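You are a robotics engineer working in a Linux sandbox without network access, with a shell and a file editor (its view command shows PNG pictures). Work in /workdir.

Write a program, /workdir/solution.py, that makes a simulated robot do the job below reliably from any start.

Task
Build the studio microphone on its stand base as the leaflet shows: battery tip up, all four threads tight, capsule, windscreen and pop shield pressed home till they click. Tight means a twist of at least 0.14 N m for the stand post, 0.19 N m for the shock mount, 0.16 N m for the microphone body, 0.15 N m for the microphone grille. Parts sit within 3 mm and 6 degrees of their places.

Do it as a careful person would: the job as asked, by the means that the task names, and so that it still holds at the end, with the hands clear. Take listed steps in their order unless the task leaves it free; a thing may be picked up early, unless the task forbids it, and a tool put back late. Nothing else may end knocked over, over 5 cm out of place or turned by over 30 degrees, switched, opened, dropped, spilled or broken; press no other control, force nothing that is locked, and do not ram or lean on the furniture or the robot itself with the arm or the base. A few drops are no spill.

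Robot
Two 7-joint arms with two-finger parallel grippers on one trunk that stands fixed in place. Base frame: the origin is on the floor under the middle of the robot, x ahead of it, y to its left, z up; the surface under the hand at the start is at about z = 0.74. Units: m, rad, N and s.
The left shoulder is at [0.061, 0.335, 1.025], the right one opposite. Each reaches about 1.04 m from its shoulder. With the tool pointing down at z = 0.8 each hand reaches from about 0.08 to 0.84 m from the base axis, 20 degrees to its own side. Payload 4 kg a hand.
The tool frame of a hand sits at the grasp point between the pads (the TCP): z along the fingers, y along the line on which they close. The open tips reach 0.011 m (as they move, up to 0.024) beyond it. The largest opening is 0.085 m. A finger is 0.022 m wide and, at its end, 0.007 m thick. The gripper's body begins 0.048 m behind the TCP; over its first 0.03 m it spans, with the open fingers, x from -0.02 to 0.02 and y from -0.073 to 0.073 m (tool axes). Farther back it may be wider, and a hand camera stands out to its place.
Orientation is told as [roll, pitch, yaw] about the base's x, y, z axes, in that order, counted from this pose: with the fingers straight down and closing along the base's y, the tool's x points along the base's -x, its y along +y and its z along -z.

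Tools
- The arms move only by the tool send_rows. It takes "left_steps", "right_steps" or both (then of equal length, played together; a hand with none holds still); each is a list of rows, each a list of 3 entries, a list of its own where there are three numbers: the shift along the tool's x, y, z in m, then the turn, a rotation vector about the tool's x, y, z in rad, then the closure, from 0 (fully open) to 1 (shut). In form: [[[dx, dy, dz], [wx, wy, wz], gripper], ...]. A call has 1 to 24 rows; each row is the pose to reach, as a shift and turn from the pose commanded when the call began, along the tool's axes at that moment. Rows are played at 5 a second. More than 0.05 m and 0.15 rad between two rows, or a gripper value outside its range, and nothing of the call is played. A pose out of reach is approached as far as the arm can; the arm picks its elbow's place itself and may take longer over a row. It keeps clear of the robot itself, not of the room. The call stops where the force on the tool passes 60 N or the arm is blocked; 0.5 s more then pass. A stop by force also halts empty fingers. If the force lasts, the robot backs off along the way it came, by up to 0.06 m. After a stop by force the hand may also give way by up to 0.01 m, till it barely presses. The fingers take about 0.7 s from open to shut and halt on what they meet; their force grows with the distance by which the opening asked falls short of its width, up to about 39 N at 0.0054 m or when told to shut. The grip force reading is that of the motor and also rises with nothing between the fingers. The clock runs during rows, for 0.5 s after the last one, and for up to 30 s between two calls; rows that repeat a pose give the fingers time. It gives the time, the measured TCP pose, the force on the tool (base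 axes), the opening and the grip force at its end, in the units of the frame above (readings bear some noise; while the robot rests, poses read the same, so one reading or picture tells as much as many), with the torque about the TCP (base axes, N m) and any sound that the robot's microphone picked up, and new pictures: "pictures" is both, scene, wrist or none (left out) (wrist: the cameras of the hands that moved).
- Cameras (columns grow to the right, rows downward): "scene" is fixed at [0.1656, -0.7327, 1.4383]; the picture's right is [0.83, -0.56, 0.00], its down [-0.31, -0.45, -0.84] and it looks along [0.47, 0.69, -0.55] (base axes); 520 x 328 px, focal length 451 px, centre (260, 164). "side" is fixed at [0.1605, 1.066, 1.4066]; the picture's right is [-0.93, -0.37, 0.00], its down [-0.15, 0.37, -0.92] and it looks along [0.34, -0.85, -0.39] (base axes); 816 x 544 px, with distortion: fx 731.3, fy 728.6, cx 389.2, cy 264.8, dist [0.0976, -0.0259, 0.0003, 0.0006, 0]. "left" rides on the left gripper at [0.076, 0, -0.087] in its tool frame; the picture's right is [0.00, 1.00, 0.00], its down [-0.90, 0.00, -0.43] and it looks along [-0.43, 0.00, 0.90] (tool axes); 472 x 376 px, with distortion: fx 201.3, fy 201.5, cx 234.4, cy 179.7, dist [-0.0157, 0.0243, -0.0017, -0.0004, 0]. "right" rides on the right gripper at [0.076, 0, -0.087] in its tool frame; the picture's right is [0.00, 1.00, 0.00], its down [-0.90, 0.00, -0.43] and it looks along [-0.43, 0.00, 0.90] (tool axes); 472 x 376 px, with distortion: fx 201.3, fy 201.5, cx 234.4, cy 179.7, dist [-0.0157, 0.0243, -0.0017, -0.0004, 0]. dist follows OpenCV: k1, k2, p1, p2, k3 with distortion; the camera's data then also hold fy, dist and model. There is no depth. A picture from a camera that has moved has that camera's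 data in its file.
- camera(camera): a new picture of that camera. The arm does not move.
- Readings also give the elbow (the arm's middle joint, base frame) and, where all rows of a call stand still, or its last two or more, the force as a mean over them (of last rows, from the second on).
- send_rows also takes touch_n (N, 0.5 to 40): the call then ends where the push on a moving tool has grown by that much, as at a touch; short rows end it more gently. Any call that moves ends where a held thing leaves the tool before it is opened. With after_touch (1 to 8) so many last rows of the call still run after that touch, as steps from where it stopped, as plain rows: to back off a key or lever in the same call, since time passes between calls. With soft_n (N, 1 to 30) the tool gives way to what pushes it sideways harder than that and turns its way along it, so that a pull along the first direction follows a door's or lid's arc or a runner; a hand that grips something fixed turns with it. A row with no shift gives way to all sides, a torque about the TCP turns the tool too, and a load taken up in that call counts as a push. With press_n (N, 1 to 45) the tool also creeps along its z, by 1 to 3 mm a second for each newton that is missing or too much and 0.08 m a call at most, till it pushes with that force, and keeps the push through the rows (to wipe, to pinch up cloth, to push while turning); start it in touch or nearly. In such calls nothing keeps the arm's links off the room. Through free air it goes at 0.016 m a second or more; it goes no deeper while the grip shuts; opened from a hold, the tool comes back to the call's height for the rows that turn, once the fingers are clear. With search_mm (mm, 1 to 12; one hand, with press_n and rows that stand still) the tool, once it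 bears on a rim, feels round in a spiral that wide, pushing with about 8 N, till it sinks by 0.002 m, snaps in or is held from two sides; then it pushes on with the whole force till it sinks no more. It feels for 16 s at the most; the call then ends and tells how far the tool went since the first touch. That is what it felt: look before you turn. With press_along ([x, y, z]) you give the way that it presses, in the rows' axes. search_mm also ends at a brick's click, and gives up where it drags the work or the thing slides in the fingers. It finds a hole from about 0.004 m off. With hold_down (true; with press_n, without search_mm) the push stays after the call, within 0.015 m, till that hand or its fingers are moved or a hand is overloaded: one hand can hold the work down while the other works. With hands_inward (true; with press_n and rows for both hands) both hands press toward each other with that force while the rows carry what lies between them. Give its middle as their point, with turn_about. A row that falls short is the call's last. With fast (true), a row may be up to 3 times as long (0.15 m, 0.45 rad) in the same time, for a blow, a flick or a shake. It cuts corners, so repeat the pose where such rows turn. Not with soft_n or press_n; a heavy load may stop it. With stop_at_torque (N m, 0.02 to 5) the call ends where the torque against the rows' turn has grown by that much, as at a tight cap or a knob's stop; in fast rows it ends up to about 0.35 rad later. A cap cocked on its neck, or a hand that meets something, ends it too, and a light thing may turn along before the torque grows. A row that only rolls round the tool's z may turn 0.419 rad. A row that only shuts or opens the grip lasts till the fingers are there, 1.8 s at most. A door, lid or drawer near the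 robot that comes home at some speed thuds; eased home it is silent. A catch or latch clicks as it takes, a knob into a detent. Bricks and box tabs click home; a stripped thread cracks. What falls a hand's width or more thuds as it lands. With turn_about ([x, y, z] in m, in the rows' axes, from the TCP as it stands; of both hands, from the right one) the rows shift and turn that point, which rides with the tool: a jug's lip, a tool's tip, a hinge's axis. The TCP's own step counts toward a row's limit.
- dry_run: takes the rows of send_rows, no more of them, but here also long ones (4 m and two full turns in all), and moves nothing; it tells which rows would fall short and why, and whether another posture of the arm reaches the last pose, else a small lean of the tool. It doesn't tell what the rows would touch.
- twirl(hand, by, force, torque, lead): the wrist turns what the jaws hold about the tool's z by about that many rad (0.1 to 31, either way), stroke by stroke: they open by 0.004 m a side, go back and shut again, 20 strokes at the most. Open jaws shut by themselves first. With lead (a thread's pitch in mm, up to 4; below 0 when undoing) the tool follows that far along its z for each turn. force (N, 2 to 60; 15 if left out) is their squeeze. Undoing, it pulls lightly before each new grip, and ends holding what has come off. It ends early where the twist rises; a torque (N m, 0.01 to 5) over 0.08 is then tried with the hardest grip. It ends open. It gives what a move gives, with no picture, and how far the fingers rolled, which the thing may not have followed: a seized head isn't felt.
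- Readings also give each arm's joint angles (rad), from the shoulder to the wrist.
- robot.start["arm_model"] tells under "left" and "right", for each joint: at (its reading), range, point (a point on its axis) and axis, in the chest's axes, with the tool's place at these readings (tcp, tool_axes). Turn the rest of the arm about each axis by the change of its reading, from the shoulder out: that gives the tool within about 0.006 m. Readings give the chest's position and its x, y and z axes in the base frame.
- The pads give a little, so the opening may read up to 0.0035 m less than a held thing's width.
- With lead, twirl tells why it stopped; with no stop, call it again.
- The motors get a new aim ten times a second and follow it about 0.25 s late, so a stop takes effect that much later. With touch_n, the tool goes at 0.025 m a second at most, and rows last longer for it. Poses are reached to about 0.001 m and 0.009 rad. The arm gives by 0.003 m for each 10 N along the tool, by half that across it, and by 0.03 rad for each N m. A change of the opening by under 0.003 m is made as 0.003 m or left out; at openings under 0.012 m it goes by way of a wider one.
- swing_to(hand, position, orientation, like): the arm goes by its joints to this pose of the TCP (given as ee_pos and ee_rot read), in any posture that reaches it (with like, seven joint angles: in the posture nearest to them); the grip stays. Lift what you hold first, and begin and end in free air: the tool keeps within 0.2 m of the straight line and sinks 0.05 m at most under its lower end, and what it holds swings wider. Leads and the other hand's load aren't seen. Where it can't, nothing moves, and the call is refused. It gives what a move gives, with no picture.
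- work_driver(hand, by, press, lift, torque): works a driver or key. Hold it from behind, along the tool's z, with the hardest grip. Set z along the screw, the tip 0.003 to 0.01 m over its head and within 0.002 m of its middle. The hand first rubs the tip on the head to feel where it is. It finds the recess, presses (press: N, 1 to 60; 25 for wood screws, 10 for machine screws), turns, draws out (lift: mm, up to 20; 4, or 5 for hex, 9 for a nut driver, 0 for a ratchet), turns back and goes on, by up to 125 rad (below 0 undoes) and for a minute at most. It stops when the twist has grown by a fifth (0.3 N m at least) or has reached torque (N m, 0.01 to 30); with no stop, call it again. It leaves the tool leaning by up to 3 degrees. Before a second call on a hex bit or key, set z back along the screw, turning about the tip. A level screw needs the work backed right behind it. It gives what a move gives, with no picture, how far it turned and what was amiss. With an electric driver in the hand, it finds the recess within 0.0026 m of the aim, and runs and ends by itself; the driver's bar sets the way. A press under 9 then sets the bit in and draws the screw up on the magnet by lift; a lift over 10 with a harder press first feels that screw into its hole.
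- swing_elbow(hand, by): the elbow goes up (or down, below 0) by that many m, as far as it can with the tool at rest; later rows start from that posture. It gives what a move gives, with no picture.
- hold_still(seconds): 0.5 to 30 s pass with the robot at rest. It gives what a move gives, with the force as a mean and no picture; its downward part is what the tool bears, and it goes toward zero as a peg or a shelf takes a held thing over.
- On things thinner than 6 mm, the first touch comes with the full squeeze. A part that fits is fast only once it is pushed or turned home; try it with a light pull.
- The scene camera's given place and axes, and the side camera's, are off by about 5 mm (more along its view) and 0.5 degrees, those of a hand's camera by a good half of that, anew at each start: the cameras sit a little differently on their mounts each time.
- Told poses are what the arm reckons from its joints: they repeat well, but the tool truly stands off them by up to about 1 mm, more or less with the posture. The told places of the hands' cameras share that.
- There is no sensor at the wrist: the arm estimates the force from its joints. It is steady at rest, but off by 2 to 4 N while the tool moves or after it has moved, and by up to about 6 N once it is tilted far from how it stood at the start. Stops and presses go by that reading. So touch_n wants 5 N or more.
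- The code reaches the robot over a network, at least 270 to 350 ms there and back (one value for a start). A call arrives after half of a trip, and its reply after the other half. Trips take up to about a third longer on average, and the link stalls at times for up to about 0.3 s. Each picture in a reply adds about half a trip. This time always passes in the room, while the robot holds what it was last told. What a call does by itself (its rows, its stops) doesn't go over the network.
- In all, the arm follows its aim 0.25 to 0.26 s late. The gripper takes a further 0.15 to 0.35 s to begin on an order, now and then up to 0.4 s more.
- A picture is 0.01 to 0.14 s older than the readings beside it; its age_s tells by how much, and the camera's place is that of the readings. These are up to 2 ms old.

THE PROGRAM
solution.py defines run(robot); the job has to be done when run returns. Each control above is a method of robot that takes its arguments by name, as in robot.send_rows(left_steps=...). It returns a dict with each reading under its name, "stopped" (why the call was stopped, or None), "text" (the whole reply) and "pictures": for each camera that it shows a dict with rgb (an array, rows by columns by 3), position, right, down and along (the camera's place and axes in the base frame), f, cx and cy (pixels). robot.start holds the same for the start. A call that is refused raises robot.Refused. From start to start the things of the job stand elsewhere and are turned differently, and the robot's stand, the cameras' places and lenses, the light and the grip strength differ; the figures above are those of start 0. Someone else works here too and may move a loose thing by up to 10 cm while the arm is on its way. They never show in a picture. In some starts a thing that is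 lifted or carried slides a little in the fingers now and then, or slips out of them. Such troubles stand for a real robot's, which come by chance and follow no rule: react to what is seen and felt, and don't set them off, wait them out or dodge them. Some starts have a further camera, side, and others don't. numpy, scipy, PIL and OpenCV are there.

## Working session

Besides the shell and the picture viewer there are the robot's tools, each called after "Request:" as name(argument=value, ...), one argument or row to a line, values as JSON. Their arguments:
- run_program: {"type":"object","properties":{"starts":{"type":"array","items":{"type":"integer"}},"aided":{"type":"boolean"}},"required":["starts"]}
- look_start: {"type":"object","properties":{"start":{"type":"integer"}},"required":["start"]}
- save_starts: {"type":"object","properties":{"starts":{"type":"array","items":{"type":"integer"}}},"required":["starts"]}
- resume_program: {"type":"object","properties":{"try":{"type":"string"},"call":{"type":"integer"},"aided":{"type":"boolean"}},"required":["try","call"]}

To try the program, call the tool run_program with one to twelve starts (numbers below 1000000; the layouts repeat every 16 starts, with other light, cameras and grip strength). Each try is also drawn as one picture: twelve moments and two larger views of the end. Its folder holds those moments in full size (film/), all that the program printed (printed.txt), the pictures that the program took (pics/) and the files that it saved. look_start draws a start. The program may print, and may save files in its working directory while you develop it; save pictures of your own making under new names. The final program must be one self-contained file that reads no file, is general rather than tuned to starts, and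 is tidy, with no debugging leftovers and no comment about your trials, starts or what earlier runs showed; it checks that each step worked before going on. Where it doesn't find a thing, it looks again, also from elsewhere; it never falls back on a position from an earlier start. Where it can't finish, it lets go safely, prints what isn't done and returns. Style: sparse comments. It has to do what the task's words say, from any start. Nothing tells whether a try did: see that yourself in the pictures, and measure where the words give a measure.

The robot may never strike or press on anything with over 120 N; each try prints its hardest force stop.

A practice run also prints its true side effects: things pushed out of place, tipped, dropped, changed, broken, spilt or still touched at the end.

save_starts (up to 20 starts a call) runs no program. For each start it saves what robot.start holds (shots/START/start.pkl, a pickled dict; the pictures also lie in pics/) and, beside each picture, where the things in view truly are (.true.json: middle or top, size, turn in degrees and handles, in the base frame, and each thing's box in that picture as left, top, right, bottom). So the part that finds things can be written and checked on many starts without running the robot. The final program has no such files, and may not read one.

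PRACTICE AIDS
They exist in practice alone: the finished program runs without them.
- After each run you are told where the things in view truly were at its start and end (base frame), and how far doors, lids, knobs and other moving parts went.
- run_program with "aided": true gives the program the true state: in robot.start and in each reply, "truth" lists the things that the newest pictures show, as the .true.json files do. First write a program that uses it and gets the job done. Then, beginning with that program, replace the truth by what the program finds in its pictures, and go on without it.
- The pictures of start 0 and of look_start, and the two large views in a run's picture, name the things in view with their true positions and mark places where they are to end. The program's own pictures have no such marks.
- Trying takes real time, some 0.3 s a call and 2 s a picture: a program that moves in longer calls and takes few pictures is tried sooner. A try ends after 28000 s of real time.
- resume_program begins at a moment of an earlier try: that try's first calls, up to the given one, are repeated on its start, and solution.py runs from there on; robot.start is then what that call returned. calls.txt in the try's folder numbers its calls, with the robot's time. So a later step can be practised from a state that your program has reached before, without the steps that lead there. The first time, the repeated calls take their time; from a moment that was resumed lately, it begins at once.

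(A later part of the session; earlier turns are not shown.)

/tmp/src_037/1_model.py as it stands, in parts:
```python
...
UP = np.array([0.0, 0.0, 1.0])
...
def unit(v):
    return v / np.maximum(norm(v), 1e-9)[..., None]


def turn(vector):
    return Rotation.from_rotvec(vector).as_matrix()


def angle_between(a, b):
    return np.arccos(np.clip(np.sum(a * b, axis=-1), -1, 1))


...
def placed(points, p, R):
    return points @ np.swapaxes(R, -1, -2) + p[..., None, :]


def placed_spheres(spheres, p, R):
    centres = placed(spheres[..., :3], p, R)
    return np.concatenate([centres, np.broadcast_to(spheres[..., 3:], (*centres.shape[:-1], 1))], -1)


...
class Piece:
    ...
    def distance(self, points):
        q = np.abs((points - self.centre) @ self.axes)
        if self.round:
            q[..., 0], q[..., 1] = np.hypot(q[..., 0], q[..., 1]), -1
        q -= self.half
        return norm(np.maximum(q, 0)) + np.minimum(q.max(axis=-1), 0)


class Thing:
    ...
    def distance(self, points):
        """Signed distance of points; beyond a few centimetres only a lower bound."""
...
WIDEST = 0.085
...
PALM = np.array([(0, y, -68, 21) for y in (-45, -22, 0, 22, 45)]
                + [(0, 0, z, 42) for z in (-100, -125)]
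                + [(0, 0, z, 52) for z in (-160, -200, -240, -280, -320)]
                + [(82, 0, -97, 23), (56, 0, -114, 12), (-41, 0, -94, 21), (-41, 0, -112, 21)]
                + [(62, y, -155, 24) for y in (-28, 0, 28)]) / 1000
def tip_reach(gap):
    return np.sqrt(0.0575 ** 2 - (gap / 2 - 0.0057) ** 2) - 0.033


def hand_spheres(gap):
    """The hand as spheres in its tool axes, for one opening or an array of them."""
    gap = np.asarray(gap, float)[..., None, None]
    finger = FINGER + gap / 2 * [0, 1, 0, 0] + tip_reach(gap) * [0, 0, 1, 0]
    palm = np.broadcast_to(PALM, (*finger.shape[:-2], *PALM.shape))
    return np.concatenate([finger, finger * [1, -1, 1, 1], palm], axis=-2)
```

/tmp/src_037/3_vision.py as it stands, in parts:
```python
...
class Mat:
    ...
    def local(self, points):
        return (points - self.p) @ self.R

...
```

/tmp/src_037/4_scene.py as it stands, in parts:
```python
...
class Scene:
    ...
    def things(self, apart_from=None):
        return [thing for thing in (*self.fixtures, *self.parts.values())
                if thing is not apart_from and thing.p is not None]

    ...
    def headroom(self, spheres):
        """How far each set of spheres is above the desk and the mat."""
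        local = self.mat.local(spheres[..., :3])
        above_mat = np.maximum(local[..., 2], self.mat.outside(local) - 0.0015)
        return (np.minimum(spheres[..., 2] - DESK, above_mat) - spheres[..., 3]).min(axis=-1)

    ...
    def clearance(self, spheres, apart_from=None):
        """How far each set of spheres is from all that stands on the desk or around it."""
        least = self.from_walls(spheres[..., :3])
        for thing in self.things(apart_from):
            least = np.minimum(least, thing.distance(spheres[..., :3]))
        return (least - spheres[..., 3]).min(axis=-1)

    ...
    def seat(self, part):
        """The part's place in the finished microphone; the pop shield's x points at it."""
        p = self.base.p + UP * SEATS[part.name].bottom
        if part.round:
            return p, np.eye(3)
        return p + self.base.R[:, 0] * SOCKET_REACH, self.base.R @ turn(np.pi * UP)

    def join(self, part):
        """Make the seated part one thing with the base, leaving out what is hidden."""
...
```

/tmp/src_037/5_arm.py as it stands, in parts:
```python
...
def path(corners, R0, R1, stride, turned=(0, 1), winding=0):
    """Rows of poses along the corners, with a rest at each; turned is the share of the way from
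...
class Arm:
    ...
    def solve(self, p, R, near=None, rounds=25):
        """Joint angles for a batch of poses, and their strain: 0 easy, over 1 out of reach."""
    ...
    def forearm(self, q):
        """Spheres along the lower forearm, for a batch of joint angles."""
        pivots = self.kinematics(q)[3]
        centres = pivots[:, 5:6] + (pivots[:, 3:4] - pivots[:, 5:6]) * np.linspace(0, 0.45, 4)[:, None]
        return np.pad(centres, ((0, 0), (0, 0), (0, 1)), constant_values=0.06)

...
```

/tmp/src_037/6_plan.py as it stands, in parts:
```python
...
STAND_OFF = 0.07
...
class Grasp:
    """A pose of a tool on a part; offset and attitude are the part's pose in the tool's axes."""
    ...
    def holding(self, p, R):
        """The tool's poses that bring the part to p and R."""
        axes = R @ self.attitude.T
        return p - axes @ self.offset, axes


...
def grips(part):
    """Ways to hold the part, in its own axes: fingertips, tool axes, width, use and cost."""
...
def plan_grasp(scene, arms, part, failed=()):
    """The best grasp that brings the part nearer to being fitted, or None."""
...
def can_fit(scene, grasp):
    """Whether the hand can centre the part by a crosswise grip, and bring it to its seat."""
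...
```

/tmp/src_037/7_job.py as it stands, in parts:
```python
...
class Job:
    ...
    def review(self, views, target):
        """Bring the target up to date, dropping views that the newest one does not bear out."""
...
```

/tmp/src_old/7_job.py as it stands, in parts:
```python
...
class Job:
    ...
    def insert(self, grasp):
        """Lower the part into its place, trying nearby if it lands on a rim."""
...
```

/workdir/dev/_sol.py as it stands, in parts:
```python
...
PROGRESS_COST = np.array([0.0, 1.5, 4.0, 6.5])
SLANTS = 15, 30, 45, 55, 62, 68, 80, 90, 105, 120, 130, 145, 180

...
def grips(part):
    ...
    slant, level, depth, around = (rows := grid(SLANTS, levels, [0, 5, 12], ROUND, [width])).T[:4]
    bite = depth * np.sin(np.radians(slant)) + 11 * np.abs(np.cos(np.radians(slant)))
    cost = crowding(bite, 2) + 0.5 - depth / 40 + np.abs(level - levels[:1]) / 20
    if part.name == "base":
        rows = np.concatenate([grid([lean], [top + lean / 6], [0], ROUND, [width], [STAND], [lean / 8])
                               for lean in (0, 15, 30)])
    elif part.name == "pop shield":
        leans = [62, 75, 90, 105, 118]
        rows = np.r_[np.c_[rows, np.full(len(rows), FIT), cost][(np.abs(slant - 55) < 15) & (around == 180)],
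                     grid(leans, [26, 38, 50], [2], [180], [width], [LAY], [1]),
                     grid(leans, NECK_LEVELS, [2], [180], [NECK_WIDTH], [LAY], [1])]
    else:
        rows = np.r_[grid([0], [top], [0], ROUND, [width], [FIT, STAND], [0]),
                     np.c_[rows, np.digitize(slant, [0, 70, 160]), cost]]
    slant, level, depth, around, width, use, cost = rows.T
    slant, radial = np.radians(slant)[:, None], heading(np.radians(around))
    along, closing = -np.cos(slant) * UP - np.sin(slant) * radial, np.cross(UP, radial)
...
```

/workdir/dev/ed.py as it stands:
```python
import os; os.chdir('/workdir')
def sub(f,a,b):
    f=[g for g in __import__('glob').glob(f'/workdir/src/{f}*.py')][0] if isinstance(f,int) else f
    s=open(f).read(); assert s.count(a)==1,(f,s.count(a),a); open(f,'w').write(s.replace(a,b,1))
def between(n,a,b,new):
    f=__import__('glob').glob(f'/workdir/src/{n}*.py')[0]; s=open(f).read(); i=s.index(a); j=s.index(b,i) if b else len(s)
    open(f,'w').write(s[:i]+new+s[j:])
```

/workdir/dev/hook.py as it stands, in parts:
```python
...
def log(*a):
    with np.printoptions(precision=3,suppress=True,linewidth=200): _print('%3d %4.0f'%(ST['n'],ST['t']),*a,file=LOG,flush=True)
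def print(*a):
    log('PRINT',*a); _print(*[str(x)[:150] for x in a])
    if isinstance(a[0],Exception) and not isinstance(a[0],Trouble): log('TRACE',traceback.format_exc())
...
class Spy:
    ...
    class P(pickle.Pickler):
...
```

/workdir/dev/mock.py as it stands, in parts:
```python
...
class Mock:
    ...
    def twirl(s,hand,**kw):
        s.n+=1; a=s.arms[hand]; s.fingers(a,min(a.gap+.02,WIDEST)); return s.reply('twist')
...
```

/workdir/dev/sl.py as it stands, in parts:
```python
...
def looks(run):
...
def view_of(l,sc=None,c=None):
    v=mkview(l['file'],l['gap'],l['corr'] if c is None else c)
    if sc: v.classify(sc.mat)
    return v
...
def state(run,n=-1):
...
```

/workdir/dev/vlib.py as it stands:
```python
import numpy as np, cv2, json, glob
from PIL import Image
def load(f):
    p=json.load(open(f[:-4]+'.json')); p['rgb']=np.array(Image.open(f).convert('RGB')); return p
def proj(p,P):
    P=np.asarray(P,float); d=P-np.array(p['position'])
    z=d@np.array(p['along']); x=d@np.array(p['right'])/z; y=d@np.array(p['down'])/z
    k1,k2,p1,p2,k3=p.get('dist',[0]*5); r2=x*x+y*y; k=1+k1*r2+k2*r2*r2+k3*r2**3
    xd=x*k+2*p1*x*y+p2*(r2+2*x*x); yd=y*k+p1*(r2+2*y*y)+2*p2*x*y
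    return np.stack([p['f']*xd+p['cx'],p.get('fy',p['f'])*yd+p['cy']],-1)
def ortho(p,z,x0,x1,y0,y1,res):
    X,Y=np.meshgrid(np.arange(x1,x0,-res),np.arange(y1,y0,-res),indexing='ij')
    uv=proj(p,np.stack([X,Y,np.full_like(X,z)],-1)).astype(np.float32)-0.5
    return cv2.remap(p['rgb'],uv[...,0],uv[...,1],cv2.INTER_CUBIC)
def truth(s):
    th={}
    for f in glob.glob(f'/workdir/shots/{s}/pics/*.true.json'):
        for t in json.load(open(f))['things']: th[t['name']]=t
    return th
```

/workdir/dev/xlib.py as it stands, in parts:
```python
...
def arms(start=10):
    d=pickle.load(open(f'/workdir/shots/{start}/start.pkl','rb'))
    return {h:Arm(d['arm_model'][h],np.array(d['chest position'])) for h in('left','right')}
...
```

```bash
cd /workdir && export OMP_NUM_THREADS=1 OPENBLAS_NUM_THREADS=1 && cat > /tmp/a.py <<'E'
import sys,os; sys.path.insert(0,'/workdir/dev')
from sl import *
np.set_printoptions(precision=2,suppress=True,linewidth=200)
for d in sorted(glob.glob('runs/03[67]*')):
    run=os.path.basename(d); o=[]; last=None
    for f in sorted(glob.glob(d+'/state*.pkl'),key=lambda f:int(f.split('state')[-1][:-4])):
        n=int(f.split('state')[-1][:-4]); sc,arms=state(run,n); a=arms['right']
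        if sc.fitted and sc.fitted[-1].name in('post','shock mount','body','grille') and sc.fitted[-1].name!=last:
            last=sc.fitted[-1].name; q=a.solve(a.p[None],a.R[None])[0][0]; o.append('%5.2f %5.2f (%5.2f)'%(a.q[2],a.q[6],q[6]))
    print(run,' | '.join(o))
E
python3 /tmp/a.py; grep -h "twirl" runs/037*/log.txt | awk '{print $4}' | sort -n | tr '\n' ' '
```

```text
036_start100  0.71 -2.32 (-2.74) |  0.22 -1.17 (-1.28) |  0.69 -1.97 (-2.25) |  0.60 -0.91 (-1.11)
036_start101 -0.02 -0.46 (-0.45) |  0.39 -1.24 (-1.45) | -0.08 -0.54 (-0.51) |  0.30 -1.53 (-1.63)
036_start102 -0.05 -0.56 (-0.54) |  0.45 -1.47 (-1.68) |  0.01 -0.66 (-0.66) |  0.35 -1.57 (-1.66)
036_start103  0.31 -1.42 (-1.60) |  0.14 -0.82 (-0.89) |  0.42 -1.50 (-1.69) |  0.31 -1.10 (-1.22)
036_start104  0.47 -1.52 (-1.79) |  0.52 -1.54 (-1.81) |  0.57 -1.28 (-1.51) |  0.62 -1.19 (-1.39)
036_start105  0.29 -1.25 (-1.41) |  0.44 -1.39 (-1.61) |  0.48 -1.01 (-1.19) |  0.55 -1.07 (-1.24)
036_start106  0.05 -0.70 (-0.73) |  0.30 -1.23 (-1.38) |  0.15 -1.10 (-1.15) |  0.34 -1.51 (-1.60)
036_start107 
036_start108 -0.10 -0.34 (-0.28) |  0.49 -1.78 (-2.05) |  0.24 -1.05 (-1.16) |  0.69 -2.26 (-2.52)
036_start109  0.51 -1.72 (-2.01) |  0.42 -1.66 (-1.89) |  0.38 -0.91 (-1.06) |  0.52 -1.34 (-1.53)
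036_start110  0.48 -1.59 (-1.87) |  0.32 -1.37 (-1.54) |  0.37 -1.24 (-1.40) |  0.29 -0.79 (-0.90)
036_start111  0.28 -1.43 (-1.58) |  0.19 -1.27 (-1.37)
037_start112  0.67 -2.33 (-2.73) |  0.43 -1.72 (-1.96) |  0.10 -0.78 (-0.82) |  0.22 -0.27 (-0.36)
037_start113 -0.01 -0.66 (-0.66) |  1.85 -2.58 ( 2.57)
037_start114  0.77 -2.57 (-3.03) |  0.50 -1.74 (-2.01) |  0.53 -1.92 (-2.15) |  0.44 -1.04 (-1.20)
037_start115  0.40 -1.52 (-1.75) |  0.39 -1.38 (-1.58) |  0.91 -2.34 (-2.71) |  1.44 -2.67 ( 3.01)
037_start116  0.12 -0.69 (-0.76) |  0.29 -1.20 (-1.35) |  0.86 -2.25 (-2.61) |  0.59 -0.89 (-1.08)
037_start117  0.68 -2.29 (-2.69) |  0.53 -1.64 (-1.93) |  0.12 -1.47 (-1.52) | -0.12 -0.16 (-0.12)
037_start118  0.85 -2.63 (-3.13) |  0.88 -2.24 (-2.69) |  1.39 -2.79 ( 2.86) |  0.38 -1.57 (-1.67)
037_start119  0.31 -1.42 (-1.60) |  0.26 -1.29 (-1.43) |  0.26 -0.86 (-0.97) |  0.51 -1.37 (-1.57)
037_start120 -0.07 -0.60 (-0.56) |  0.18 -0.94 (-1.04) |  0.32 -0.79 (-0.92) |  0.53 -1.20 (-1.40)
037_start121  0.53 -1.88 (-2.18) |  0.56 -1.65 (-1.94) |  0.78 -2.04 (-2.33) |  0.56 -1.10 (-1.27)
037_start122  0.33 -1.40 (-1.58) |  0.86 -2.26 (-2.71) |  0.57 -1.32 (-1.52) |  0.23 -1.45 (-1.51)
037_start123  0.28 -1.23 (-1.40) |  0.04 -0.39 (-0.41) |  0.48 -1.14 (-1.33) |  0.61 -1.17 (-1.38)
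5.4 5.6 5.8 5.8 5.8 5.9 5.9 5.9 5.9 5.9 6.0 6.0 6.0 6.0 6.0 6.0 6.0 6.0 6.0 6.0 6.0 6.1 6.1 6.1 6.1 6.1 6.1 6.2 6.2 6.2 6.2 6.2 6.3 6.3 6.3 6.3 6.4 6.4 6.4 6.5 6.5 6.5 6.5 6.6 6.8 8.7 12.6 12.6 12.6 12.6 12.6 12.6 12.6 12.6 12.6 12.6 12.6 12.6 12.6 12.6 12.6 12.6 12.6 12.6 12.6 12.6 12.6 12.6 12.6 12.6 12.6 12.6 12.6 12.6 12.6 12.6 12.6 12.6 12.6 12.6 12.6 12.6 12.6 12.6 12.6 12.6 12.6 12.6 12.6 12.6 12.6 12.6 
```

```bash
cd /workdir && cat > solution.py <<'E'
import numpy as np
def run(robot):
    def show(t,r): print(t,np.round(r['right_joint angles'],2),np.round(r['right_ee_rot'],2),r.get('time_s'),r.get('fingers rolled'),r.get('stopped'))
    show('start',robot.start)
    for by in (1.0,1.5,2.0,2.5,3.0,4.0):
        show(by,robot.twirl(hand='right',by=by,force=15,torque=.32,lead=1.7))
E
```

```text
(no output)
```

Request:
resume_program(
  try="037_start113",
  call=183,
)

```text
start 113: the program ran to its end; ended at 667 s after 6 calls; force stops 0; side effects: none; picture: runs/038_start113/film.png
truly, at the start (base frame, m): stand base middle [0.439, -0.067, 0.766], turned 90.0 degrees; microphone battery middle [0.634, -0.224, 0.777], turned -107.0 degrees; stand post middle [0.487, -0.21, 0.763], turned -105.0 degrees; shock mount middle [0.656, 0.231, 0.769], turned -46.0 degrees; microphone body middle [0.644, 0.14, 0.774], turned 38.0 degrees; microphone capsule middle [0.59, -0.054, 0.765], turned -100.0 degrees; microphone grille middle [0.611, -0.134, 0.774], turned 131.0 degrees; foam windscreen middle [0.532, -0.301, 0.779], turned -5.0 degrees; pop shield middle [0.576, 0.184, 0.861], turned -91.0 degrees
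truly, at the end (base frame, m): stand base middle [0.342, -0.045, 0.758], turned 48.0 degrees; microphone battery middle [0.634, -0.224, 0.777], turned -107.0 degrees; stand post middle [0.342, -0.045, 0.792], turned 133.0 degrees; shock mount middle [0.342, -0.045, 0.827], turned -137.0 degrees; microphone body middle [0.644, 0.14, 0.774], turned 38.0 degrees; microphone capsule middle [0.59, -0.054, 0.765], turned -100.0 degrees; microphone grille middle [0.611, -0.134, 0.774], turned 131.0 degrees; foam windscreen middle [0.532, -0.301, 0.779], turned -5.0 degrees; pop shield middle [0.575, 0.184, 0.861], turned -91.0 degrees; patch bay middle [0.536, 0.695, 0.766], turned -90.0 degrees; yellow plug middle [0.489, 0.521, 0.747], turned -90.0 degrees; green plug middle [0.662, 0.603, 0.747], turned 0.0 degrees; yellow plug middle [0.489, 0.481, 0.747], turned -90.0 degrees; yellow patch lead middle [0.609, 0.501, 0.743]; microphone board middle [0.709, -0.048, 0.754], turned -91.0 degrees; green plug middle [0.702, 0.603, 0.747], turned 0.0 degrees
truly, parts that move: mailer left lid wing turns from 90 (shut) to 0 (open) degrees: 0 at the start, 0 to 0 on the way, 0 at the end; mailer left back ear turns from 90 (shut) to 0 (open) degrees: 0 at the start, 0 to 0 on the way, 0 at the end; mailer left wall top turns from 90 (shut) to 0 (open) degrees: 0 at the start, 0 to 0 on the way, 0 at the end; mailer left inner wall turns from 90 (shut) to 0 (open) degrees: 0 at the start, 0 to 0 on the way, 0 at the end; mailer left outer wall turns from 90 (shut) to 0 (open) degrees: 0 at the start, 0 to 0 on the way, 0 at the end
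start [ 1.16  0.53  0.52  1.96 -0.38  0.75 -0.14] [ 0.    0.   -2.85] 558.9 None stopped in row 24 (right hand): the force on the tool changed by as much as was asked; the commanded pose now lies on the row's line, as far along as the tool got
1.0 [ 1.23  0.55  0.63  1.96 -0.45  0.77 -1.06] [0.   0.   2.43] 565.2 0.995 None
1.5 [ 1.41  0.63  0.91  1.97 -0.66  0.87 -2.35] [0.   0.   0.93] 572.8 1.501 None
2.0 [ 1.37  0.61  0.85  1.96 -0.62  0.85 -2.28] [0.01 0.   1.04] 595.2 2.007 None
2.5 [ 1.38  0.62  0.87  1.97 -0.64  0.86 -2.63] [0.01 0.   0.66] 613.0 2.496 None
3.0 [ 1.33  0.6   0.8   1.97 -0.6   0.83 -2.53] [0.02 0.   0.8 ] 637.7 3.002 None
4.0 [ 0.9   0.5   0.18  1.95 -0.16  0.7  -0.67] [-0.01 -0.02  3.09] 667.3 3.997 None
```

```bash
cd /workdir && for s in 118 120; do echo == $s; sed -n '/== step pop shield/,$p' runs/037_start$s/log.txt | cut -c1-170; done; echo == 112; sed -n '/== step windscreen/,$p' runs/037_start112/log.txt | cut -c1-170
```

```text
== 118
526 1751 == step pop shield
531 1763 tower at (323.3 -50.2 758.0) tilt 0
533 1768 review 1 pop shield at (560.9 128.5 860.9) tilt 2 q 1.3 
535 1772 review 2 pop shield at (559.9 129.6 860.8) tilt 3 q 1.1 
535 1772 PRINT the pop shield is out of the hands' reach
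535 1772 == step pop shield
535 1772 survey for: ['pop shield']
559 1861 tower at (323.3 -50.2 758.0) tilt 0
562 1873 review 1 pop shield at (564.4 126.7 860.9) tilt 2 q 1.2 
564 1877 review 2 pop shield at (559.7 129.7 860.8) tilt 3 q 1.1 
565 1887 pick pop shield r F a45 lean 48 m12 w18
571 1896 there 2897 q 0.96 d 4.1
577 1914 hold at (393.5 -126.8 923.0) tilt 0
582 1924     touch at +34.9 F [-2.4  2.5 -2.6]
583 1936     send_rows ['the right tool went since the first touch: [-0.0018, 0.0024, -0.006]', 'stopped in row 2 (right hand): it sank and bears again, or is held from t
583 1936     press 9 (364.3 -94.1 825.3) [-2.6 -0.4 -0.6]
583 1936 feel_in True (-3.2 0.3 16.8)
584 1939     send_rows ['heard: snap']
584 1939     press 30 (362.9 -93.8 822.4) [-4.9 -2.7 28. ]
590 1955 end real 1520 cpu 305
== 120
551 1747 == step pop shield
556 1760 tower at (373.6 10.0 758.0) tilt 0
556 1760 PRINT the pop shield is out of the hands' reach
556 1760 == step pop shield
556 1760 survey for: ['pop shield']
579 1815 tower at (373.6 10.0 758.0) tilt 0
582 1827 review 1 pop shield at (619.0 108.1 860.9) tilt 2 q 1.2 
584 1831 review 2 pop shield at (615.5 110.3 860.8) tilt 3 q 1.1 
585 1834 pick pop shield r F a45 lean 48 m12 w18
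591 1844 there 2628 q 0.83 d 1.5
597 1863 hold at (433.6 -74.5 922.6) tilt 0
602 1875     touch at +21.4 F [ 0.3 -2.9 -0.2]
603 1881     send_rows ['the right tool went since the first touch: [-0.0026, 0.0014, -0.0166]', 'stopped in row 2 (right hand): it sank and bears again, or is held from 
603 1881     press 9 (411.0 -43.7 814.4) [-0.6 -2.3 -1. ]
603 1881 feel_in True (-2.7 -1.2 0.9)
604 1884     send_rows ['heard: snap']
604 1884     press 30 (411.5 -44.0 812.8) [-3.9 -7.4 30.2]
609 1898 end real 1359 cpu 189
== 112
480 1572 == step windscreen
485 1587 tower at (444.2 -44.8 758.0) tilt 0
488 1599 review 1 windscreen at (641.3 -209.4 779.5) tilt 0 q 3.5 
490 1605 review 2 windscreen at (641.5 -209.1 779.5) tilt 0 q 3.5 
491 1610 pick windscreen r F a0 lean 0 m12 w57
497 1619 there 9477 q 3.42 d 3.7
498 1621     gap 49.6 F [-3.   0.3 -0.2]
501 1629     gap 47.9 F [-1.9 -0.4 -1.9]
502 1630     send_rows ['stopped in row 2 (right hand): the held thing left the tool']
503 1631     send_rows ['stopped in row 3 (right hand): the held thing left the tool']
510 1652 PRINT the windscreen slipped out of the fingers
513 1658 == step windscreen
513 1658 survey for: ['windscreen']
536 1714 tower at (444.6 -44.8 758.0) tilt 0
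538 1721 review 1 windscreen at (639.1 -209.8 779.5) tilt 0 q 3.5 
540 1726 review 2 windscreen at (639.1 -209.8 779.5) tilt 0 q 3.5 
541 1733 pick windscreen r F a0 lean 0 m12 w57
547 1742 there 9517 q 3.44 d 3.7
548 1744     gap 50.0 F [-2.  -0.7  0.2]
551 1752     gap 49.6 F [-1.  -0.2 -1.4]
558 1773 hold at (474.1 -85.0 1019.1) tilt 0
564 1790     send_rows ['heard: snap']
564 1790     touch at +5.2 F [-1.2  0.6 -2.5]
570 1801     touch at +7.0 F [-1.  -1.1  0.3]
572 1804 felt (-0.0)
572 1804 == step pop shield
577 1818 tower at (444.6 -44.8 758.0) tilt 0
580 1830 review 1 pop shield at (692.8 267.6 861.0) tilt 1 q 1.3 
582 1834 review 2 pop shield at (687.5 265.4 860.9) tilt 2 q 1.0 
583 1838 pick pop shield r F a45 lean 47 m12 w18
589 1848 there 2374 q 0.99 d 0.8
595 1867 hold at (511.0 -125.6 922.6) tilt 0
600 1879     touch at +22.5 F [-2.2 -2.6 -2.3]
601 1887     send_rows ['the right tool went since the first touch: [0.0028, -0.0054, -0.0183]', 'stopped in row 2 (right hand): it sank and bears again, or is held from 
601 1887     press 9 (492.9 -105.6 812.2) [-2.1 -3.2 -0.6]
601 1887 feel_in True (6.3 -1.1 -0.0)
602 1889     press 30 (496.8 -108.3 794.9) [ -2.3 -10.4  28.6]
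609 1908     touch at +2.2 F [-2.1 -1.9 -1.1]
609 1908 feel_in True (0.2 -0.2 -1.8)
610 1911     press 30 (493.0 -103.7 810.2) [-6.9 -6.9 29.2]
616 1927     touch at +21.2 F [-1.2 -4.9 -2.8]
617 1935     send_rows ['the right tool went since the first touch: [0.0025, -0.0081, -0.0183]', 'stopped in row 2 (right hand): it sank and bears again, or is held from 
617 1935     press 9 (490.3 -105.7 811.4) [-2.7 -2.5 -2.4]
617 1935 feel_in False (8.8 -3.2 -0.8)
618 1939 PRINT the pop shield did not click home
622 1953     touch at +17.9 F [-2.5 -2.  -3.1]
625 1958 set pop shield (588.8 142.6 761.7)
625 1958 == step pop shield
630 1972 tower at (444.8 -44.8 758.0) tilt 0
633 1982 review 1 pop shield at (615.5 41.1 758.0) tilt 90 q 2.9 
636 1992 review 2 pop shield at (615.5 41.1 758.0) tilt 90 q 3.0 
637 1996 pick pop shield r F a68 lean 22 m12 w18
643 2005 there 7285 q 3.12 d 0.7
649 2022 hold at (507.4 -126.6 922.7) tilt 0
654 2034     touch at +22.1 F [-2.5 -3.3 -2.4]
655 2039     send_rows ['the right tool went since the first touch: [-0.0011, 0.0012, -0.0169]', 'stopped in row 2 (right hand): it sank and bears again, or is held from 
655 2039     press 9 (490.1 -104.0 804.2) [-1.6 -3.1 -1.5]
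655 2039 feel_in True (-2.1 -0.0 1.5)
656 2042     send_rows ['heard: snap']
656 2042     press 30 (490.6 -104.7 802.1) [ -7.6 -10.4  29.7]
660 2053 end real 1519 cpu 218
```

```bash
cd /workdir && for d in runs/031* runs/036* runs/037*; do echo $(basename $d) "$(sed -n '/== step pop shield/,$p' $d/log.txt | grep -E 'pick pop|feel_in|touch at|slipped|reach|snap' | sed -E 's/^ *[0-9]+ +[0-9]+ +//; s/ F \[.*//; s/pick pop shield //; s/send_rows //; s/ m12 w18//; s/touch at /t/; s/feel_in //' | tr '\n' ';' | cut -c1-230)"; done
```

```text
031_start17 r F a45 lean 48;t+26.3;True (-0.4 -1.3 7.0);['heard: snap'];
031_start19 r F a45 lean 48;t+21.3;True (-1.6 0.9 0.8);['heard: snap'];
031_start20 r F a62 lean 65;t+22.1;True (0.3 -2.2 1.3);['heard: snap'];
031_start24 r F a45 lean 48;t+21.2;True (-1.2 2.5 0.6);['heard: snap'];
031_start25 r F a45 lean 47;t+23.6;True (2.3 -1.8 3.2);['heard: snap'];
031_start28 r F a55 lean 56;t+22.6;True (-3.7 0.6 2.2);['heard: snap'];
031_start29 r F a45 lean 49;t+21.5;True (-3.6 -2.6 0.6);['heard: snap'];
031_start30 r F a45 lean 48;t+21.8;True (-0.1 -1.0 1.9);['heard: snap'];
031_start34 r F a45 lean 46;t+30.0;False (2.1 -4.2 20.0);t+30.1;False (-2.6 -3.9 17.1);t+30.0;True (-5.1 -0.0 7.7);t+6.9;r F a68 lean 22;t+21.3;True (0.7 1.1 -0.7);['heard: snap'];
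031_start37 r F a45 lean 47;t+22.1;True (-2.9 1.3 2.0);['heard: snap'];
031_start39 r F a45 lean 47;t+22.6;True (-3.8 -2.7 2.1);['heard: snap'];
031_start4 r F a62 lean 65;t+22.2;True (-2.5 1.3 1.6);['heard: snap'];
036_start100 r F a55 lean 58;t+5.4;True (-0.5 0.1 1.4);['heard: snap'];
036_start101 r F a45 lean 48;t+23.5;True (-2.5 -1.5 2.8);['heard: snap'];
036_start102 r F a45 lean 46;t+11.0;True (-0.4 1.1 1.4);['heard: snap'];
036_start103 r F a45 lean 48;t+21.8;True (-1.6 2.1 1.3);['heard: snap'];
036_start104 r F a45 lean 48;t+22.0;True (-2.1 -2.2 1.5);['heard: snap'];
036_start105 r F a45 lean 47;t+22.1;True (-3.5 -0.2 1.4);['heard: snap'];
036_start106 r F a45 lean 47;t+21.8;True (-1.8 2.0 1.8);['heard: snap'];
036_start107 
036_start108 r F a45 lean 48;t+21.4;True (-2.3 2.0 0.9);['heard: snap'];
036_start109 r F a45 lean 47;t+22.5;True (-0.1 2.9 2.1);['heard: snap'];
036_start110 r F a45 lean 49;t+21.7;True (0.2 2.8 1.0);['heard: snap'];
036_start111 
037_start112 r F a45 lean 47;t+22.5;True (6.3 -1.1 -0.0);t+2.2;True (0.2 -0.2 -1.8);t+21.2;False (8.8 -3.2 -0.8);t+17.9;r F a68 lean 22;t+22.1;True (-2.1 -0.0 1.5);['heard: snap'];
037_start113 
037_start114 r F a45 lean 47;t+22.0;True (-0.7 3.9 2.2);['heard: snap'];
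037_start115 r F a45 lean 48;t+21.7;True (-0.9 -3.4 0.9);['heard: snap'];
037_start116 r F a62 lean 65;t+22.8;True (-1.7 3.3 2.1);['heard: snap'];
037_start117 r F a45 lean 50;t+21.4;True (-2.6 -1.0 1.1);['heard: snap'];
037_start118 PRINT the pop shield is out of the hands' reach;r F a45 lean 48;t+34.9;True (-3.2 0.3 16.8);['heard: snap'];
037_start119 r F a45 lean 47;t+22.1;True (-2.4 -3.5 2.1);['heard: snap'];
037_start120 PRINT the pop shield is out of the hands' reach;r F a45 lean 48;t+21.4;True (-2.7 -1.2 0.9);['heard: snap'];
037_start121 r F a45 lean 47;t+5.9;True (-0.3 -0.4 1.9);['heard: snap'];
037_start122 r F a45 lean 48;t+21.9;True (-2.7 0.9 1.4);['heard: snap'];
037_start123 r F a45 lean 47;t+12.9;True (-3.7 -0.7 2.4);['heard: snap'];
```

```bash
cd /workdir && export OMP_NUM_THREADS=1 OPENBLAS_NUM_THREADS=1 && cat dev/t12.py; cat > /tmp/a.py <<'E'
import sys,os; sys.path.insert(0,'/workdir/dev')
from sl import *
np.set_printoptions(precision=3,suppress=True,linewidth=200)
for run,n in (('037_start120',556),('037_start118',535)):
    sc,arms=state(run,n); L=looks(run); k=max(x for x in L if x<=n); part=sc.parts['pop shield']; part.p,part.R=L[k]['parts']['pop shield']
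    if run.endswith('118'): 
        v=[view_of(L[k],sc) for k in (533,535)]; j=object.__new__(S.Job); j.scene=sc; j.review(v,part)
    print(run,part.p,part.R,'base',sc.base.p,np.degrees(np.arctan2(sc.base.R[1,0],sc.base.R[0,0])))
    old=S.can_fit
    def cf(scene,g):
        p,R=g.holding(*scene.seat(part)); p,R=p[None],R[None]; a=g.arm; q,s=a.solve(p,R); gap=g.width+.006
        fr=[scene.clearance(placed_spheres(sp,p+sh,R),part)[0] for sp,sh in ((hand_spheres(gap),0),(hand_spheres(gap),.05*UP),(hand_spheres(WIDEST),-STAND_OFF*R[:,:,2]))]
        st=[a.solve(p+sh,R,q,5)[1][0] for sh in (0,.05*UP,-STAND_OFF*R[:,:,2])]
        r=old(scene,g); print('  ',a.hand,'a%.0f'%np.degrees(angle_between(-g.R[:,2],part.axis)),'camz %.2f'%g.R[2,0],np.array(fr),np.array(st),q[0],scene.headroom(placed_spheres(hand_spheres(gap),p,R)),r); return r
    S.can_fit=cf; print(plan_grasp(sc,arms,part)); S.can_fit=old
E
python3 /tmp/a.py | cut -c1-220 | awk '!s[$0]++' | head -50
```

```text
"""shield FIT plan over base headings"""
from sl import *
import os
def job(d):
    cv2.setNumThreads(1)
    n=[int(l.split()[0]) for l in open(d+'/log.txt') if '== step pop' in l][0]
    sc,arms=state(d[len('/workdir/runs/'):],n); sh=sc.parts['pop shield']; out=[]
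    h0=np.degrees(np.arctan2(sc.base.R[1,0],sc.base.R[0,0]))
    for h in range(-110,11,10):
        sc.base.R=turn(UP*np.radians(h)); s=''
        for tilt in (-2,2):
            sh.p,sh.R=sc.holder.p,sc.holder.R@turn(np.array([0,np.radians(tilt),0]))
            g=plan_grasp(sc,arms,sh)
            s+='--' if g is None else g.arm.hand[0]+('FSLX'[g.use] if g.use else '%d'%(np.degrees(angle_between(-g.R[:,2],sh.axis))//10))
        out.append(s)
    return '%-12s %.2f %5.2f h%4.0f '%(os.path.basename(d),*sc.base.p[:2],h0)+' '.join(out)
if __name__=='__main__':
    import multiprocessing as mp
    print(' '*30+' '.join('%4d'%h for h in range(-110,11,10)))
    with mp.Pool(2) as P:
        for l in P.imap(job,sorted(glob.glob('/workdir/runs/031_*')+glob.glob('/workdir/runs/032_*'))): print(l,flush=True)
037_start120 [0.619 0.111 0.752] [[ 0.993 -0.115 -0.04 ]
 [ 0.115  0.993 -0.008]
 [ 0.04   0.003  0.999]] base [0.374 0.01  0.74 ] -55.92829747917095
None
037_start118 [0.566 0.129 0.752] [[ 0.998 -0.035 -0.06 ]
 [ 0.035  0.999  0.002]
 [ 0.06  -0.004  0.998]] base [ 0.323 -0.05   0.74 ] -44.568991491959714
   right a45 camz -0.75 [0.015 0.021 0.056] [0. 0. 0.] [ 0.1    0.851 -0.099  1.764 -0.614  1.12  -0.519] [0.049] True
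<_sol.Grasp object at 0x7f16c3d591d0>
```

```bash
cd /workdir && export OMP_NUM_THREADS=1 OPENBLAS_NUM_THREADS=1 && grep -h "since the first touch" runs/03[167]*/log.txt | sed -E 's/.*touch: \[([^]]*)\].*/\1/' | awk -F, '{printf "%.1f ", $3*1000}'; echo; cat > /tmp/a.py <<'E'
import sys,os; sys.path.insert(0,'/workdir/dev')
from sl import *
np.set_printoptions(precision=3,suppress=True,linewidth=200)
for run,n in (('037_start120',551),('037_start118',526),('037_start118',535)):
    sc,arms=state(run,n); L=looks(run); k=max(x for x in L if x<=n); part=sc.parts['pop shield']
    if part.p is None: part.p,part.R=np.array([.5599,.1296,.8608])-.109*unit(np.array([-.055,0,1])),sc.holder.R@turn(np.array([0,-.055,0]))
    print(run,part.p,'holder',sc.holder.p,'local',sc.mat.local(sc.holder.p))
    tips,R,width,use,cost=grips(part); R,tips=part.R@R,placed(tips,part.p,part.R); p=tips-R[:,:,2]*tip_reach(width)[:,None]
    lean=angle_between(R[:,:,2],-UP); closed=placed_spheres(hand_spheres(width),p,R)
    for i in np.flatnonzero((use==0)&(lean<1.22)):
        hand=placed_spheres(hand_spheres(width[i]+.014),p[i],R[i]); a=arms['right']; q,s=a.solve(p[i:i+1],R[i:i+1]); s2=a.solve(p[i:i+1]-STAND_OFF*R[i,:,2],R[i:i+1],q,6)[1]
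        b=arms['left']; ql,sl_=b.solve(p[i:i+1],R[i:i+1])
        ds={t.name:min((t.distance(placed_spheres(hand_spheres(g),p[i]-R[i,:,2]*bk,R[i])[:,:3])-hand[:,3]).min() for g,bk in((width[i]+.014,0),(width[i]+.014,.03),(WIDEST,.07))) for t in sc.things(part)}; w=min(ds,key=ds.get)
        if tips[i,2]-part.p[2]<.039 and tips[i,2]-part.p[2]>.03:
            g=Grasp(a,part,p[i],R[i],width[i],width[i]+.014,0); gl=Grasp(b,part,p[i],R[i],width[i],width[i]+.014,0)
            print('  a%.0f camz %.1f c %.1f head %.3f self %.3f %s %.3f strain %.2f %.2f fore %.3f'%(np.degrees(angle_between(-R[i,:,2],part.axis)),R[i,2,0],cost[i],sc.headroom(closed[i]),(part.distance(closed[i,-len(PALM):,:3])-PALM[:,3]).min(),w,ds[w],s[0],s2[0],sc.clearance(a.forearm(q))[0]),can_fit(sc,g),'L %.2f'%sl_[0],can_fit(sc,gl))
E
python3 /tmp/a.py | cut -c1-220
```

```text
-15.4 -16.5 -16.7 -16.5 -16.4 -16.2 -16.7 0.3 -6.0 -8.7 -18.3 -17.9 -16.1 -16.4 -16.6 -16.7 -0.5 -16.6 -16.6 -16.5 -16.1 -16.7 -16.3 -16.9 -18.3 -18.3 -16.9 -15.7 -16.6 -16.6 -16.1 -6.0 -16.0 -16.6 -16.2 0.3 
037_start120 [0.619 0.111 0.752] holder [0.619 0.111 0.752] local [0.124 0.228 0.   ]
  a45 camz 0.7 c 0.6 head 0.030 self 0.001 base 0.007 strain 1.44 1.11 fore 0.010 True L 4.52 False
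  a45 camz 0.7 c 0.4 head 0.026 self -0.003 base 0.007 strain 1.46 1.14 fore 0.008 True L 4.56 False
  a45 camz 0.7 c 0.5 head 0.028 self -0.008 base 0.010 strain 1.41 1.11 fore 0.009 True L 4.48 False
  a55 camz 0.8 c 0.7 head 0.029 self 0.025 base -0.009 strain 2.92 2.66 fore -0.012 True L 6.71 False
  a55 camz 0.8 c 0.4 head 0.026 self 0.021 base -0.009 strain 2.92 2.69 fore -0.014 True L 6.74 False
  a55 camz 0.8 c 0.2 head 0.022 self 0.016 base -0.009 strain 2.92 2.73 fore -0.015 False L 6.79 False
  a55 camz 0.8 c 0.5 head 0.028 self 0.016 base -0.009 strain 2.87 2.66 fore -0.015 True L 6.68 False
  a62 camz 0.9 c 0.8 head 0.028 self 0.033 base -0.009 strain 3.50 3.53 fore -0.003 True L 7.56 False
  a62 camz 0.9 c 0.4 head 0.026 self 0.028 base -0.009 strain 3.50 3.41 fore -0.006 True L 7.61 False
  a62 camz 0.9 c 0.2 head 0.023 self 0.031 base -0.009 strain 3.49 3.36 fore -0.009 False L 7.67 False
  a62 camz 0.9 c 0.5 head 0.029 self 0.031 base -0.009 strain 3.47 3.32 fore -0.009 True L 7.61 False
  a45 camz -0.7 c 0.6 head 0.030 self 0.030 base -0.001 strain 1.45 1.11 fore 0.010 True L 4.52 False
  a45 camz -0.7 c 0.4 head 0.026 self 0.026 base 0.002 strain 1.46 1.15 fore 0.008 True L 4.56 False
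  a45 camz -0.7 c 0.5 head 0.028 self 0.021 base 0.005 strain 1.41 1.11 fore 0.009 True L 4.49 False
  a55 camz -0.8 c 0.7 head 0.012 self 0.048 base -0.009 strain 2.92 2.67 fore -0.012 True L 6.71 False
  a55 camz -0.8 c 0.4 head 0.009 self 0.044 base -0.009 strain 2.92 2.69 fore -0.014 True L 6.74 False
  a55 camz -0.8 c 0.2 head 0.005 self 0.039 base -0.009 strain 2.92 2.73 fore -0.015 False L 6.79 False
  a55 camz -0.8 c 0.5 head 0.011 self 0.039 base -0.009 strain 2.87 2.66 fore -0.015 True L 6.68 False
  a62 camz -0.9 c 0.8 head -0.003 self 0.033 base -0.009 strain 3.50 3.53 fore -0.003 True L 7.56 False
  a62 camz -0.9 c 0.4 head -0.007 self 0.028 base -0.009 strain 3.50 3.41 fore -0.006 False L 7.61 False
  a62 camz -0.9 c 0.2 head -0.012 self 0.046 base -0.009 strain 3.49 3.36 fore -0.009 False L 7.68 False
  a62 camz -0.9 c 0.5 head -0.006 self 0.047 base -0.009 strain 3.47 3.32 fore -0.009 True L 7.61 False
037_start118 [0.563 0.132 0.752] holder [0.564 0.132 0.752] local [0.124 0.228 0.   ]
  a45 camz 0.7 c 0.6 head 0.030 self 0.001 holder 0.014 strain 0.38 0.60 fore 0.041 True L 7.01 False
  a45 camz 0.7 c 0.4 head 0.027 self -0.003 holder 0.010 strain 0.37 0.60 fore 0.043 True L 7.09 False
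  a45 camz 0.7 c 0.5 head 0.028 self -0.008 holder 0.011 strain 0.33 0.55 fore 0.048 True L 6.97 False
  a55 camz 0.8 c 0.7 head 0.029 self 0.025 holder 0.012 strain 1.79 2.64 fore -0.007 True L 10.62 False
  a55 camz 0.8 c 0.4 head 0.026 self 0.021 holder 0.010 strain 1.75 2.64 fore -0.004 True L 10.70 False
  a55 camz 0.8 c 0.2 head 0.022 self 0.016 holder 0.006 strain 1.68 2.62 fore 0.001 False L 10.81 False
  a55 camz 0.8 c 0.5 head 0.028 self 0.016 holder 0.012 strain 1.64 2.52 fore 0.001 True L 10.60 False
  a62 camz 0.9 c 0.8 head 0.028 self 0.033 holder 0.012 strain 2.84 4.15 fore -0.032 True L 12.23 False
  a62 camz 0.9 c 0.4 head 0.026 self 0.028 holder 0.009 strain 2.76 4.11 fore -0.029 True L 12.35 False
  a62 camz 0.9 c 0.2 head 0.023 self 0.031 holder 0.006 strain 2.65 4.02 fore -0.024 False L 12.52 False
  a62 camz 0.9 c 0.5 head 0.029 self 0.031 holder 0.012 strain 2.64 3.97 fore -0.024 True L 12.37 False
  a68 camz 0.9 c 1.0 head 0.021 self 0.040 holder 0.011 strain 3.56 5.11 fore -0.049 True L 12.36 False
  a68 camz 0.9 c 0.4 head 0.019 self 0.036 holder 0.009 strain 3.47 5.05 fore -0.045 True L 12.54 False
  a68 camz 0.9 c 0.2 head 0.017 self 0.029 holder 0.007 strain 3.34 4.94 fore -0.040 False L 12.80 False
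  a45 camz -0.7 c 0.6 head 0.030 self 0.030 holder 0.014 strain 0.38 0.60 fore 0.041 True L 7.02 False
  a45 camz -0.7 c 0.4 head 0.027 self 0.026 holder 0.010 strain 0.37 0.60 fore 0.043 True L 7.10 False
  a45 camz -0.7 c 0.5 head 0.028 self 0.021 holder 0.011 strain 0.33 0.55 fore 0.048 True L 6.98 False
  a55 camz -0.8 c 0.7 head 0.015 self 0.048 holder 0.012 strain 1.79 2.64 fore -0.007 True L 10.63 False
  a55 camz -0.8 c 0.4 head 0.012 self 0.044 holder 0.010 strain 1.75 2.64 fore -0.004 True L 10.71 False
  a55 camz -0.8 c 0.2 head 0.008 self 0.039 holder 0.006 strain 1.68 2.62 fore 0.001 False L 10.82 False
  a55 camz -0.8 c 0.5 head 0.014 self 0.039 holder 0.012 strain 1.64 2.52 fore 0.001 True L 10.61 False
  a62 camz -0.9 c 0.8 head -0.002 self 0.033 holder 0.012 strain 2.84 4.15 fore -0.032 True L 12.24 False
  a62 camz -0.9 c 0.4 head -0.006 self 0.028 holder 0.009 strain 2.77 4.11 fore -0.029 False L 12.37 False
  a62 camz -0.9 c 0.2 head -0.009 self 0.046 holder 0.006 strain 2.65 4.02 fore -0.024 False L 12.53 False
  a62 camz -0.9 c 0.5 head -0.003 self 0.047 holder 0.012 strain 2.64 3.97 fore -0.024 True L 12.39 False
  a68 camz -0.9 c 1.0 head -0.006 self 0.040 holder 0.011 strain 3.56 5.11 fore -0.049 False L 12.37 False
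  a68 camz -0.9 c 0.4 head -0.009 self 0.036 holder 0.009 strain 3.47 5.05 fore -0.045 False L 12.55 False
  a68 camz -0.9 c 0.2 head -0.016 self 0.029 holder 0.007 strain 3.34 4.94 fore -0.040 False L 12.81 False
037_start118 [0.566 0.13  0.752] holder [0.567 0.129 0.752] local [0.126 0.226 0.   ]
  a45 camz 0.7 c 0.6 head 0.030 self 0.001 holder 0.013 strain 0.58 0.87 fore 0.031 True L 7.72 False
  a45 camz 0.7 c 0.4 head 0.026 self -0.003 holder 0.010 strain 0.57 0.87 fore 0.034 True L 7.79 False
  a45 camz 0.7 c 0.5 head 0.028 self -0.008 holder 0.011 strain 0.51 0.81 fore 0.039 True L 7.67 False
  a55 camz 0.8 c 0.7 head 0.029 self 0.025 holder 0.012 strain 2.10 3.11 fore -0.015 True L 11.17 False
  a55 camz 0.8 c 0.4 head 0.026 self 0.021 holder 0.009 strain 2.04 3.09 fore -0.011 True L 11.26 False
  a55 camz 0.8 c 0.2 head 0.022 self 0.016 holder 0.006 strain 1.96 3.04 fore -0.006 False L 11.37 False
  a55 camz 0.8 c 0.5 head 0.028 self 0.016 holder 0.012 strain 1.93 2.97 fore -0.006 True L 11.17 False
  a62 camz 0.9 c 0.8 head 0.028 self 0.033 holder 0.011 strain 3.08 4.48 fore -0.038 True L 12.41 False
  a62 camz 0.9 c 0.4 head 0.026 self 0.028 holder 0.009 strain 3.00 4.43 fore -0.034 True L 12.55 False
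  a62 camz 0.9 c 0.2 head 0.023 self 0.031 holder 0.006 strain 2.88 4.34 fore -0.029 False L 12.74 False
  a62 camz 0.9 c 0.5 head 0.029 self 0.031 holder 0.012 strain 2.87 4.30 fore -0.029 True L 12.62 False
  a45 camz -0.7 c 0.6 head 0.030 self 0.030 holder 0.013 strain 0.58 0.86 fore 0.031 True L 7.73 False
  a45 camz -0.7 c 0.4 head 0.026 self 0.026 holder 0.010 strain 0.57 0.87 fore 0.034 True L 7.80 False
  a45 camz -0.7 c 0.5 head 0.028 self 0.021 holder 0.011 strain 0.51 0.81 fore 0.039 True L 7.68 False
  a55 camz -0.8 c 0.7 head 0.009 self 0.048 holder 0.012 strain 2.10 3.11 fore -0.015 True L 11.18 False
  a55 camz -0.8 c 0.4 head 0.007 self 0.044 holder 0.009 strain 2.04 3.09 fore -0.011 True L 11.27 False
  a55 camz -0.8 c 0.2 head 0.003 self 0.039 holder 0.006 strain 1.96 3.04 fore -0.006 False L 11.38 False
  a55 camz -0.8 c 0.5 head 0.009 self 0.039 holder 0.012 strain 1.93 2.97 fore -0.006 True L 11.19 False
  a62 camz -0.9 c 0.8 head -0.004 self 0.033 holder 0.011 strain 3.08 4.48 fore -0.038 True L 12.42 False
  a62 camz -0.9 c 0.4 head -0.008 self 0.028 holder 0.009 strain 3.00 4.43 fore -0.034 False L 12.56 False
  a62 camz -0.9 c 0.2 head -0.014 self 0.046 holder 0.006 strain 2.88 4.34 fore -0.029 False L 12.75 False
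  a62 camz -0.9 c 0.5 head -0.008 self 0.047 holder 0.012 strain 2.87 4.30 fore -0.029 True L 12.63 False
```

```bash
cd /workdir && export OMP_NUM_THREADS=1 OPENBLAS_NUM_THREADS=1 && cat > /tmp/e.py <<'E'
import sys; sys.path.insert(0,'/workdir/dev')
from ed import *
sub(6,"SLANTS = 15, 30, 45, 55,","SLANTS = 15, 30, 38, 45, 55,")
sub(6,"(np.abs(slant - 55) < 15)","(np.abs(slant - 53) < 17)")
E
python3 /tmp/e.py; cat > dev/t13.py <<'E'
"""shield pick feasibility under perturbations"""
from sl import *
import os
def job(d):
    cv2.setNumThreads(1)
    n=[int(l.split()[0]) for l in open(d+'/log.txt') if '== step pop' in l]
    if not n: return ''
    sc,arms=state(d[len('/workdir/runs/'):],n[0]); sh=sc.parts['pop shield']; out=[]; rng=np.random.default_rng(0); hp,hR,bR=sc.holder.p,sc.holder.R,sc.base.R
    for k in range(8):
        sc.holder.p=hp+rng.uniform(-1,1,3)*[.012,.012,0]; sc.holder.R=hR@turn(UP*rng.uniform(-.07,.07)); sc.base.R=turn(UP*np.radians(rng.uniform(-68,-40)))
        sh.p,sh.R=sc.holder.p,sc.holder.R@turn(np.array([0,rng.uniform(-.07,.05),0]))
        g=plan_grasp(sc,arms,sh)
        if g is None: out.append('    --   '); continue
        q,s=g.arm.solve(np.array([g.p,g.before]),np.array([g.R,g.R])); sp=placed_spheres(hand_spheres(g.width),g.p,g.R)
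        out.append(g.arm.hand[0]+'FSLX'[g.use]+'%2.0f %.1f %2.0f'%(np.degrees(angle_between(-g.R[:,2],sh.axis)),s.max(),1e3*(sh.distance(sp[-len(PALM):,:3])-PALM[:,3]).min()))
    return '%-12s '%os.path.basename(d)[4:]+'|'.join(out)
if __name__=='__main__':
    import multiprocessing as mp
    with mp.Pool(2) as P:
        for l in P.imap(job,sorted(glob.glob('/workdir/runs/03[67]_*'))): l and print(l,flush=True)
E
python3 dev/t13.py
```

```text
start100         --   |rF55 0.2 44|rF62 0.8 29|rL62 0.9 48|rF55 0.1 44|rF62 0.2 31|rL62 0.9 48|rF55 0.1 44
start101     rF38 0.0 16|rF38 0.1 16|rF38 0.0 16|rF38 0.0 16|rF38 0.0 16|rF38 0.0 16|rF38 0.0 16|rF38 0.0 16
start102     rF38 0.0 16|rF38 0.3 16|rF38 0.0 16|rF38 0.0 16|rF38 0.2 16|rF38 0.1 16|rF38 0.0 16|rF38 0.1 16
start103     rF38 0.0 16|rF38 0.0 16|rF38 0.0 16|rF38 0.0 16|rF38 0.0 16|rF38 0.0 16|rF38 0.0 16|rF38 0.0 16
start104     rF38 0.0 16|rF38 0.5 16|rF38 0.0 16|rF38 0.0 16|rF38 0.3 16|rF38 0.3 16|rF38 0.0 16|rF38 0.2 16
start105     rF38 0.0 16|rF38 0.6 16|rF38 0.1 16|rF38 0.0 16|rF38 0.3 16|rF38 0.3 16|rF38 0.1 16|rF38 0.3 16
start106     rF38 0.0 16|rF38 0.1 16|rF38 0.0 16|rF38 0.0 16|rF38 0.0 16|rF38 0.0 16|rF38 0.0 16|rF38 0.0 16
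start108     rF62 0.2 31|rF45 0.0 30|rF55 0.0 44|rF55 0.1 44|rF45 0.0 30|rF45 0.1 30|rF55 0.1 44|rF45 0.1 30
start109     rF38 0.0 16|rF38 0.0 16|rF38 0.0 16|rF38 0.0 16|rF38 0.0 16|rF38 0.0 16|rF38 0.0 16|rF38 0.0 16
start110     rF38 0.0 16|rF38 0.1 16|rF38 0.0 16|rF38 0.0 16|rF38 0.0 16|rF38 0.0 16|rF38 0.0 16|rF38 0.0 16
start112     rF62 0.1 31|rF45 0.0 30|rF55 0.0 39|rF55 0.1 44|rF45 0.0 30|rF45 0.0 30|rF55 0.1 44|rF45 0.0 30
start114     rF38 0.0 16|rF38 0.0 16|rF38 0.0 16|rF38 0.0 16|rF38 0.0 16|rF38 0.0 16|rF38 0.0 16|rF38 0.0 16
start115     rF38 0.0 16|rF38 0.5 16|rF38 0.0 16|rF38 0.0 16|rF38 0.3 16|rF38 0.3 16|rF38 0.0 16|rF38 0.3 16
start116     rF68 1.0 40|rF55 0.1 39|rF62 0.4 29|rF62 0.8 29|rF55 0.1 39|rF55 0.1 44|rF62 0.9 29|rF55 0.1 39
start117     rF38 0.0 16|rF38 0.1 16|rF38 0.0 16|rF38 0.0 16|rF38 0.0 16|rF38 0.0 16|rF38 0.0 16|rF38 0.0 16
start118     rF38 0.0 16|rF38 0.3 16|rF38 0.0 16|rF38 0.0 16|rF38 0.2 16|rF38 0.2 16|rF38 0.0 16|rF38 0.2 16
start119     rF38 0.0 16|rF38 0.0 16|rF38 0.0 16|rF38 0.0 16|rF38 0.0 16|rF38 0.0 16|rF38 0.0 16|rF38 0.0 16
start120     rF38 0.0 16|rF38 0.5 16|rF38 0.0 16|rF38 0.0 16|rF38 0.3 16|rF38 0.3 16|rF38 0.0 16|rF38 0.2 16
start121     rF38 0.0 16|rF38 0.6 16|rF38 0.0 16|rF38 0.0 16|rF38 0.3 16|rF38 0.3 16|rF38 0.0 16|rF38 0.3 16
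start122     rF38 0.0 16|rF38 0.1 16|rF38 0.0 16|rF38 0.0 16|rF38 0.0 16|rF38 0.0 16|rF38 0.0 16|rF38 0.0 16
start123     rF38 0.0 16|rF38 0.1 16|rF38 0.0 16|rF38 0.0 16|rF38 0.0 16|rF38 0.0 16|rF38 0.0 16|rF38 0.0 16
```

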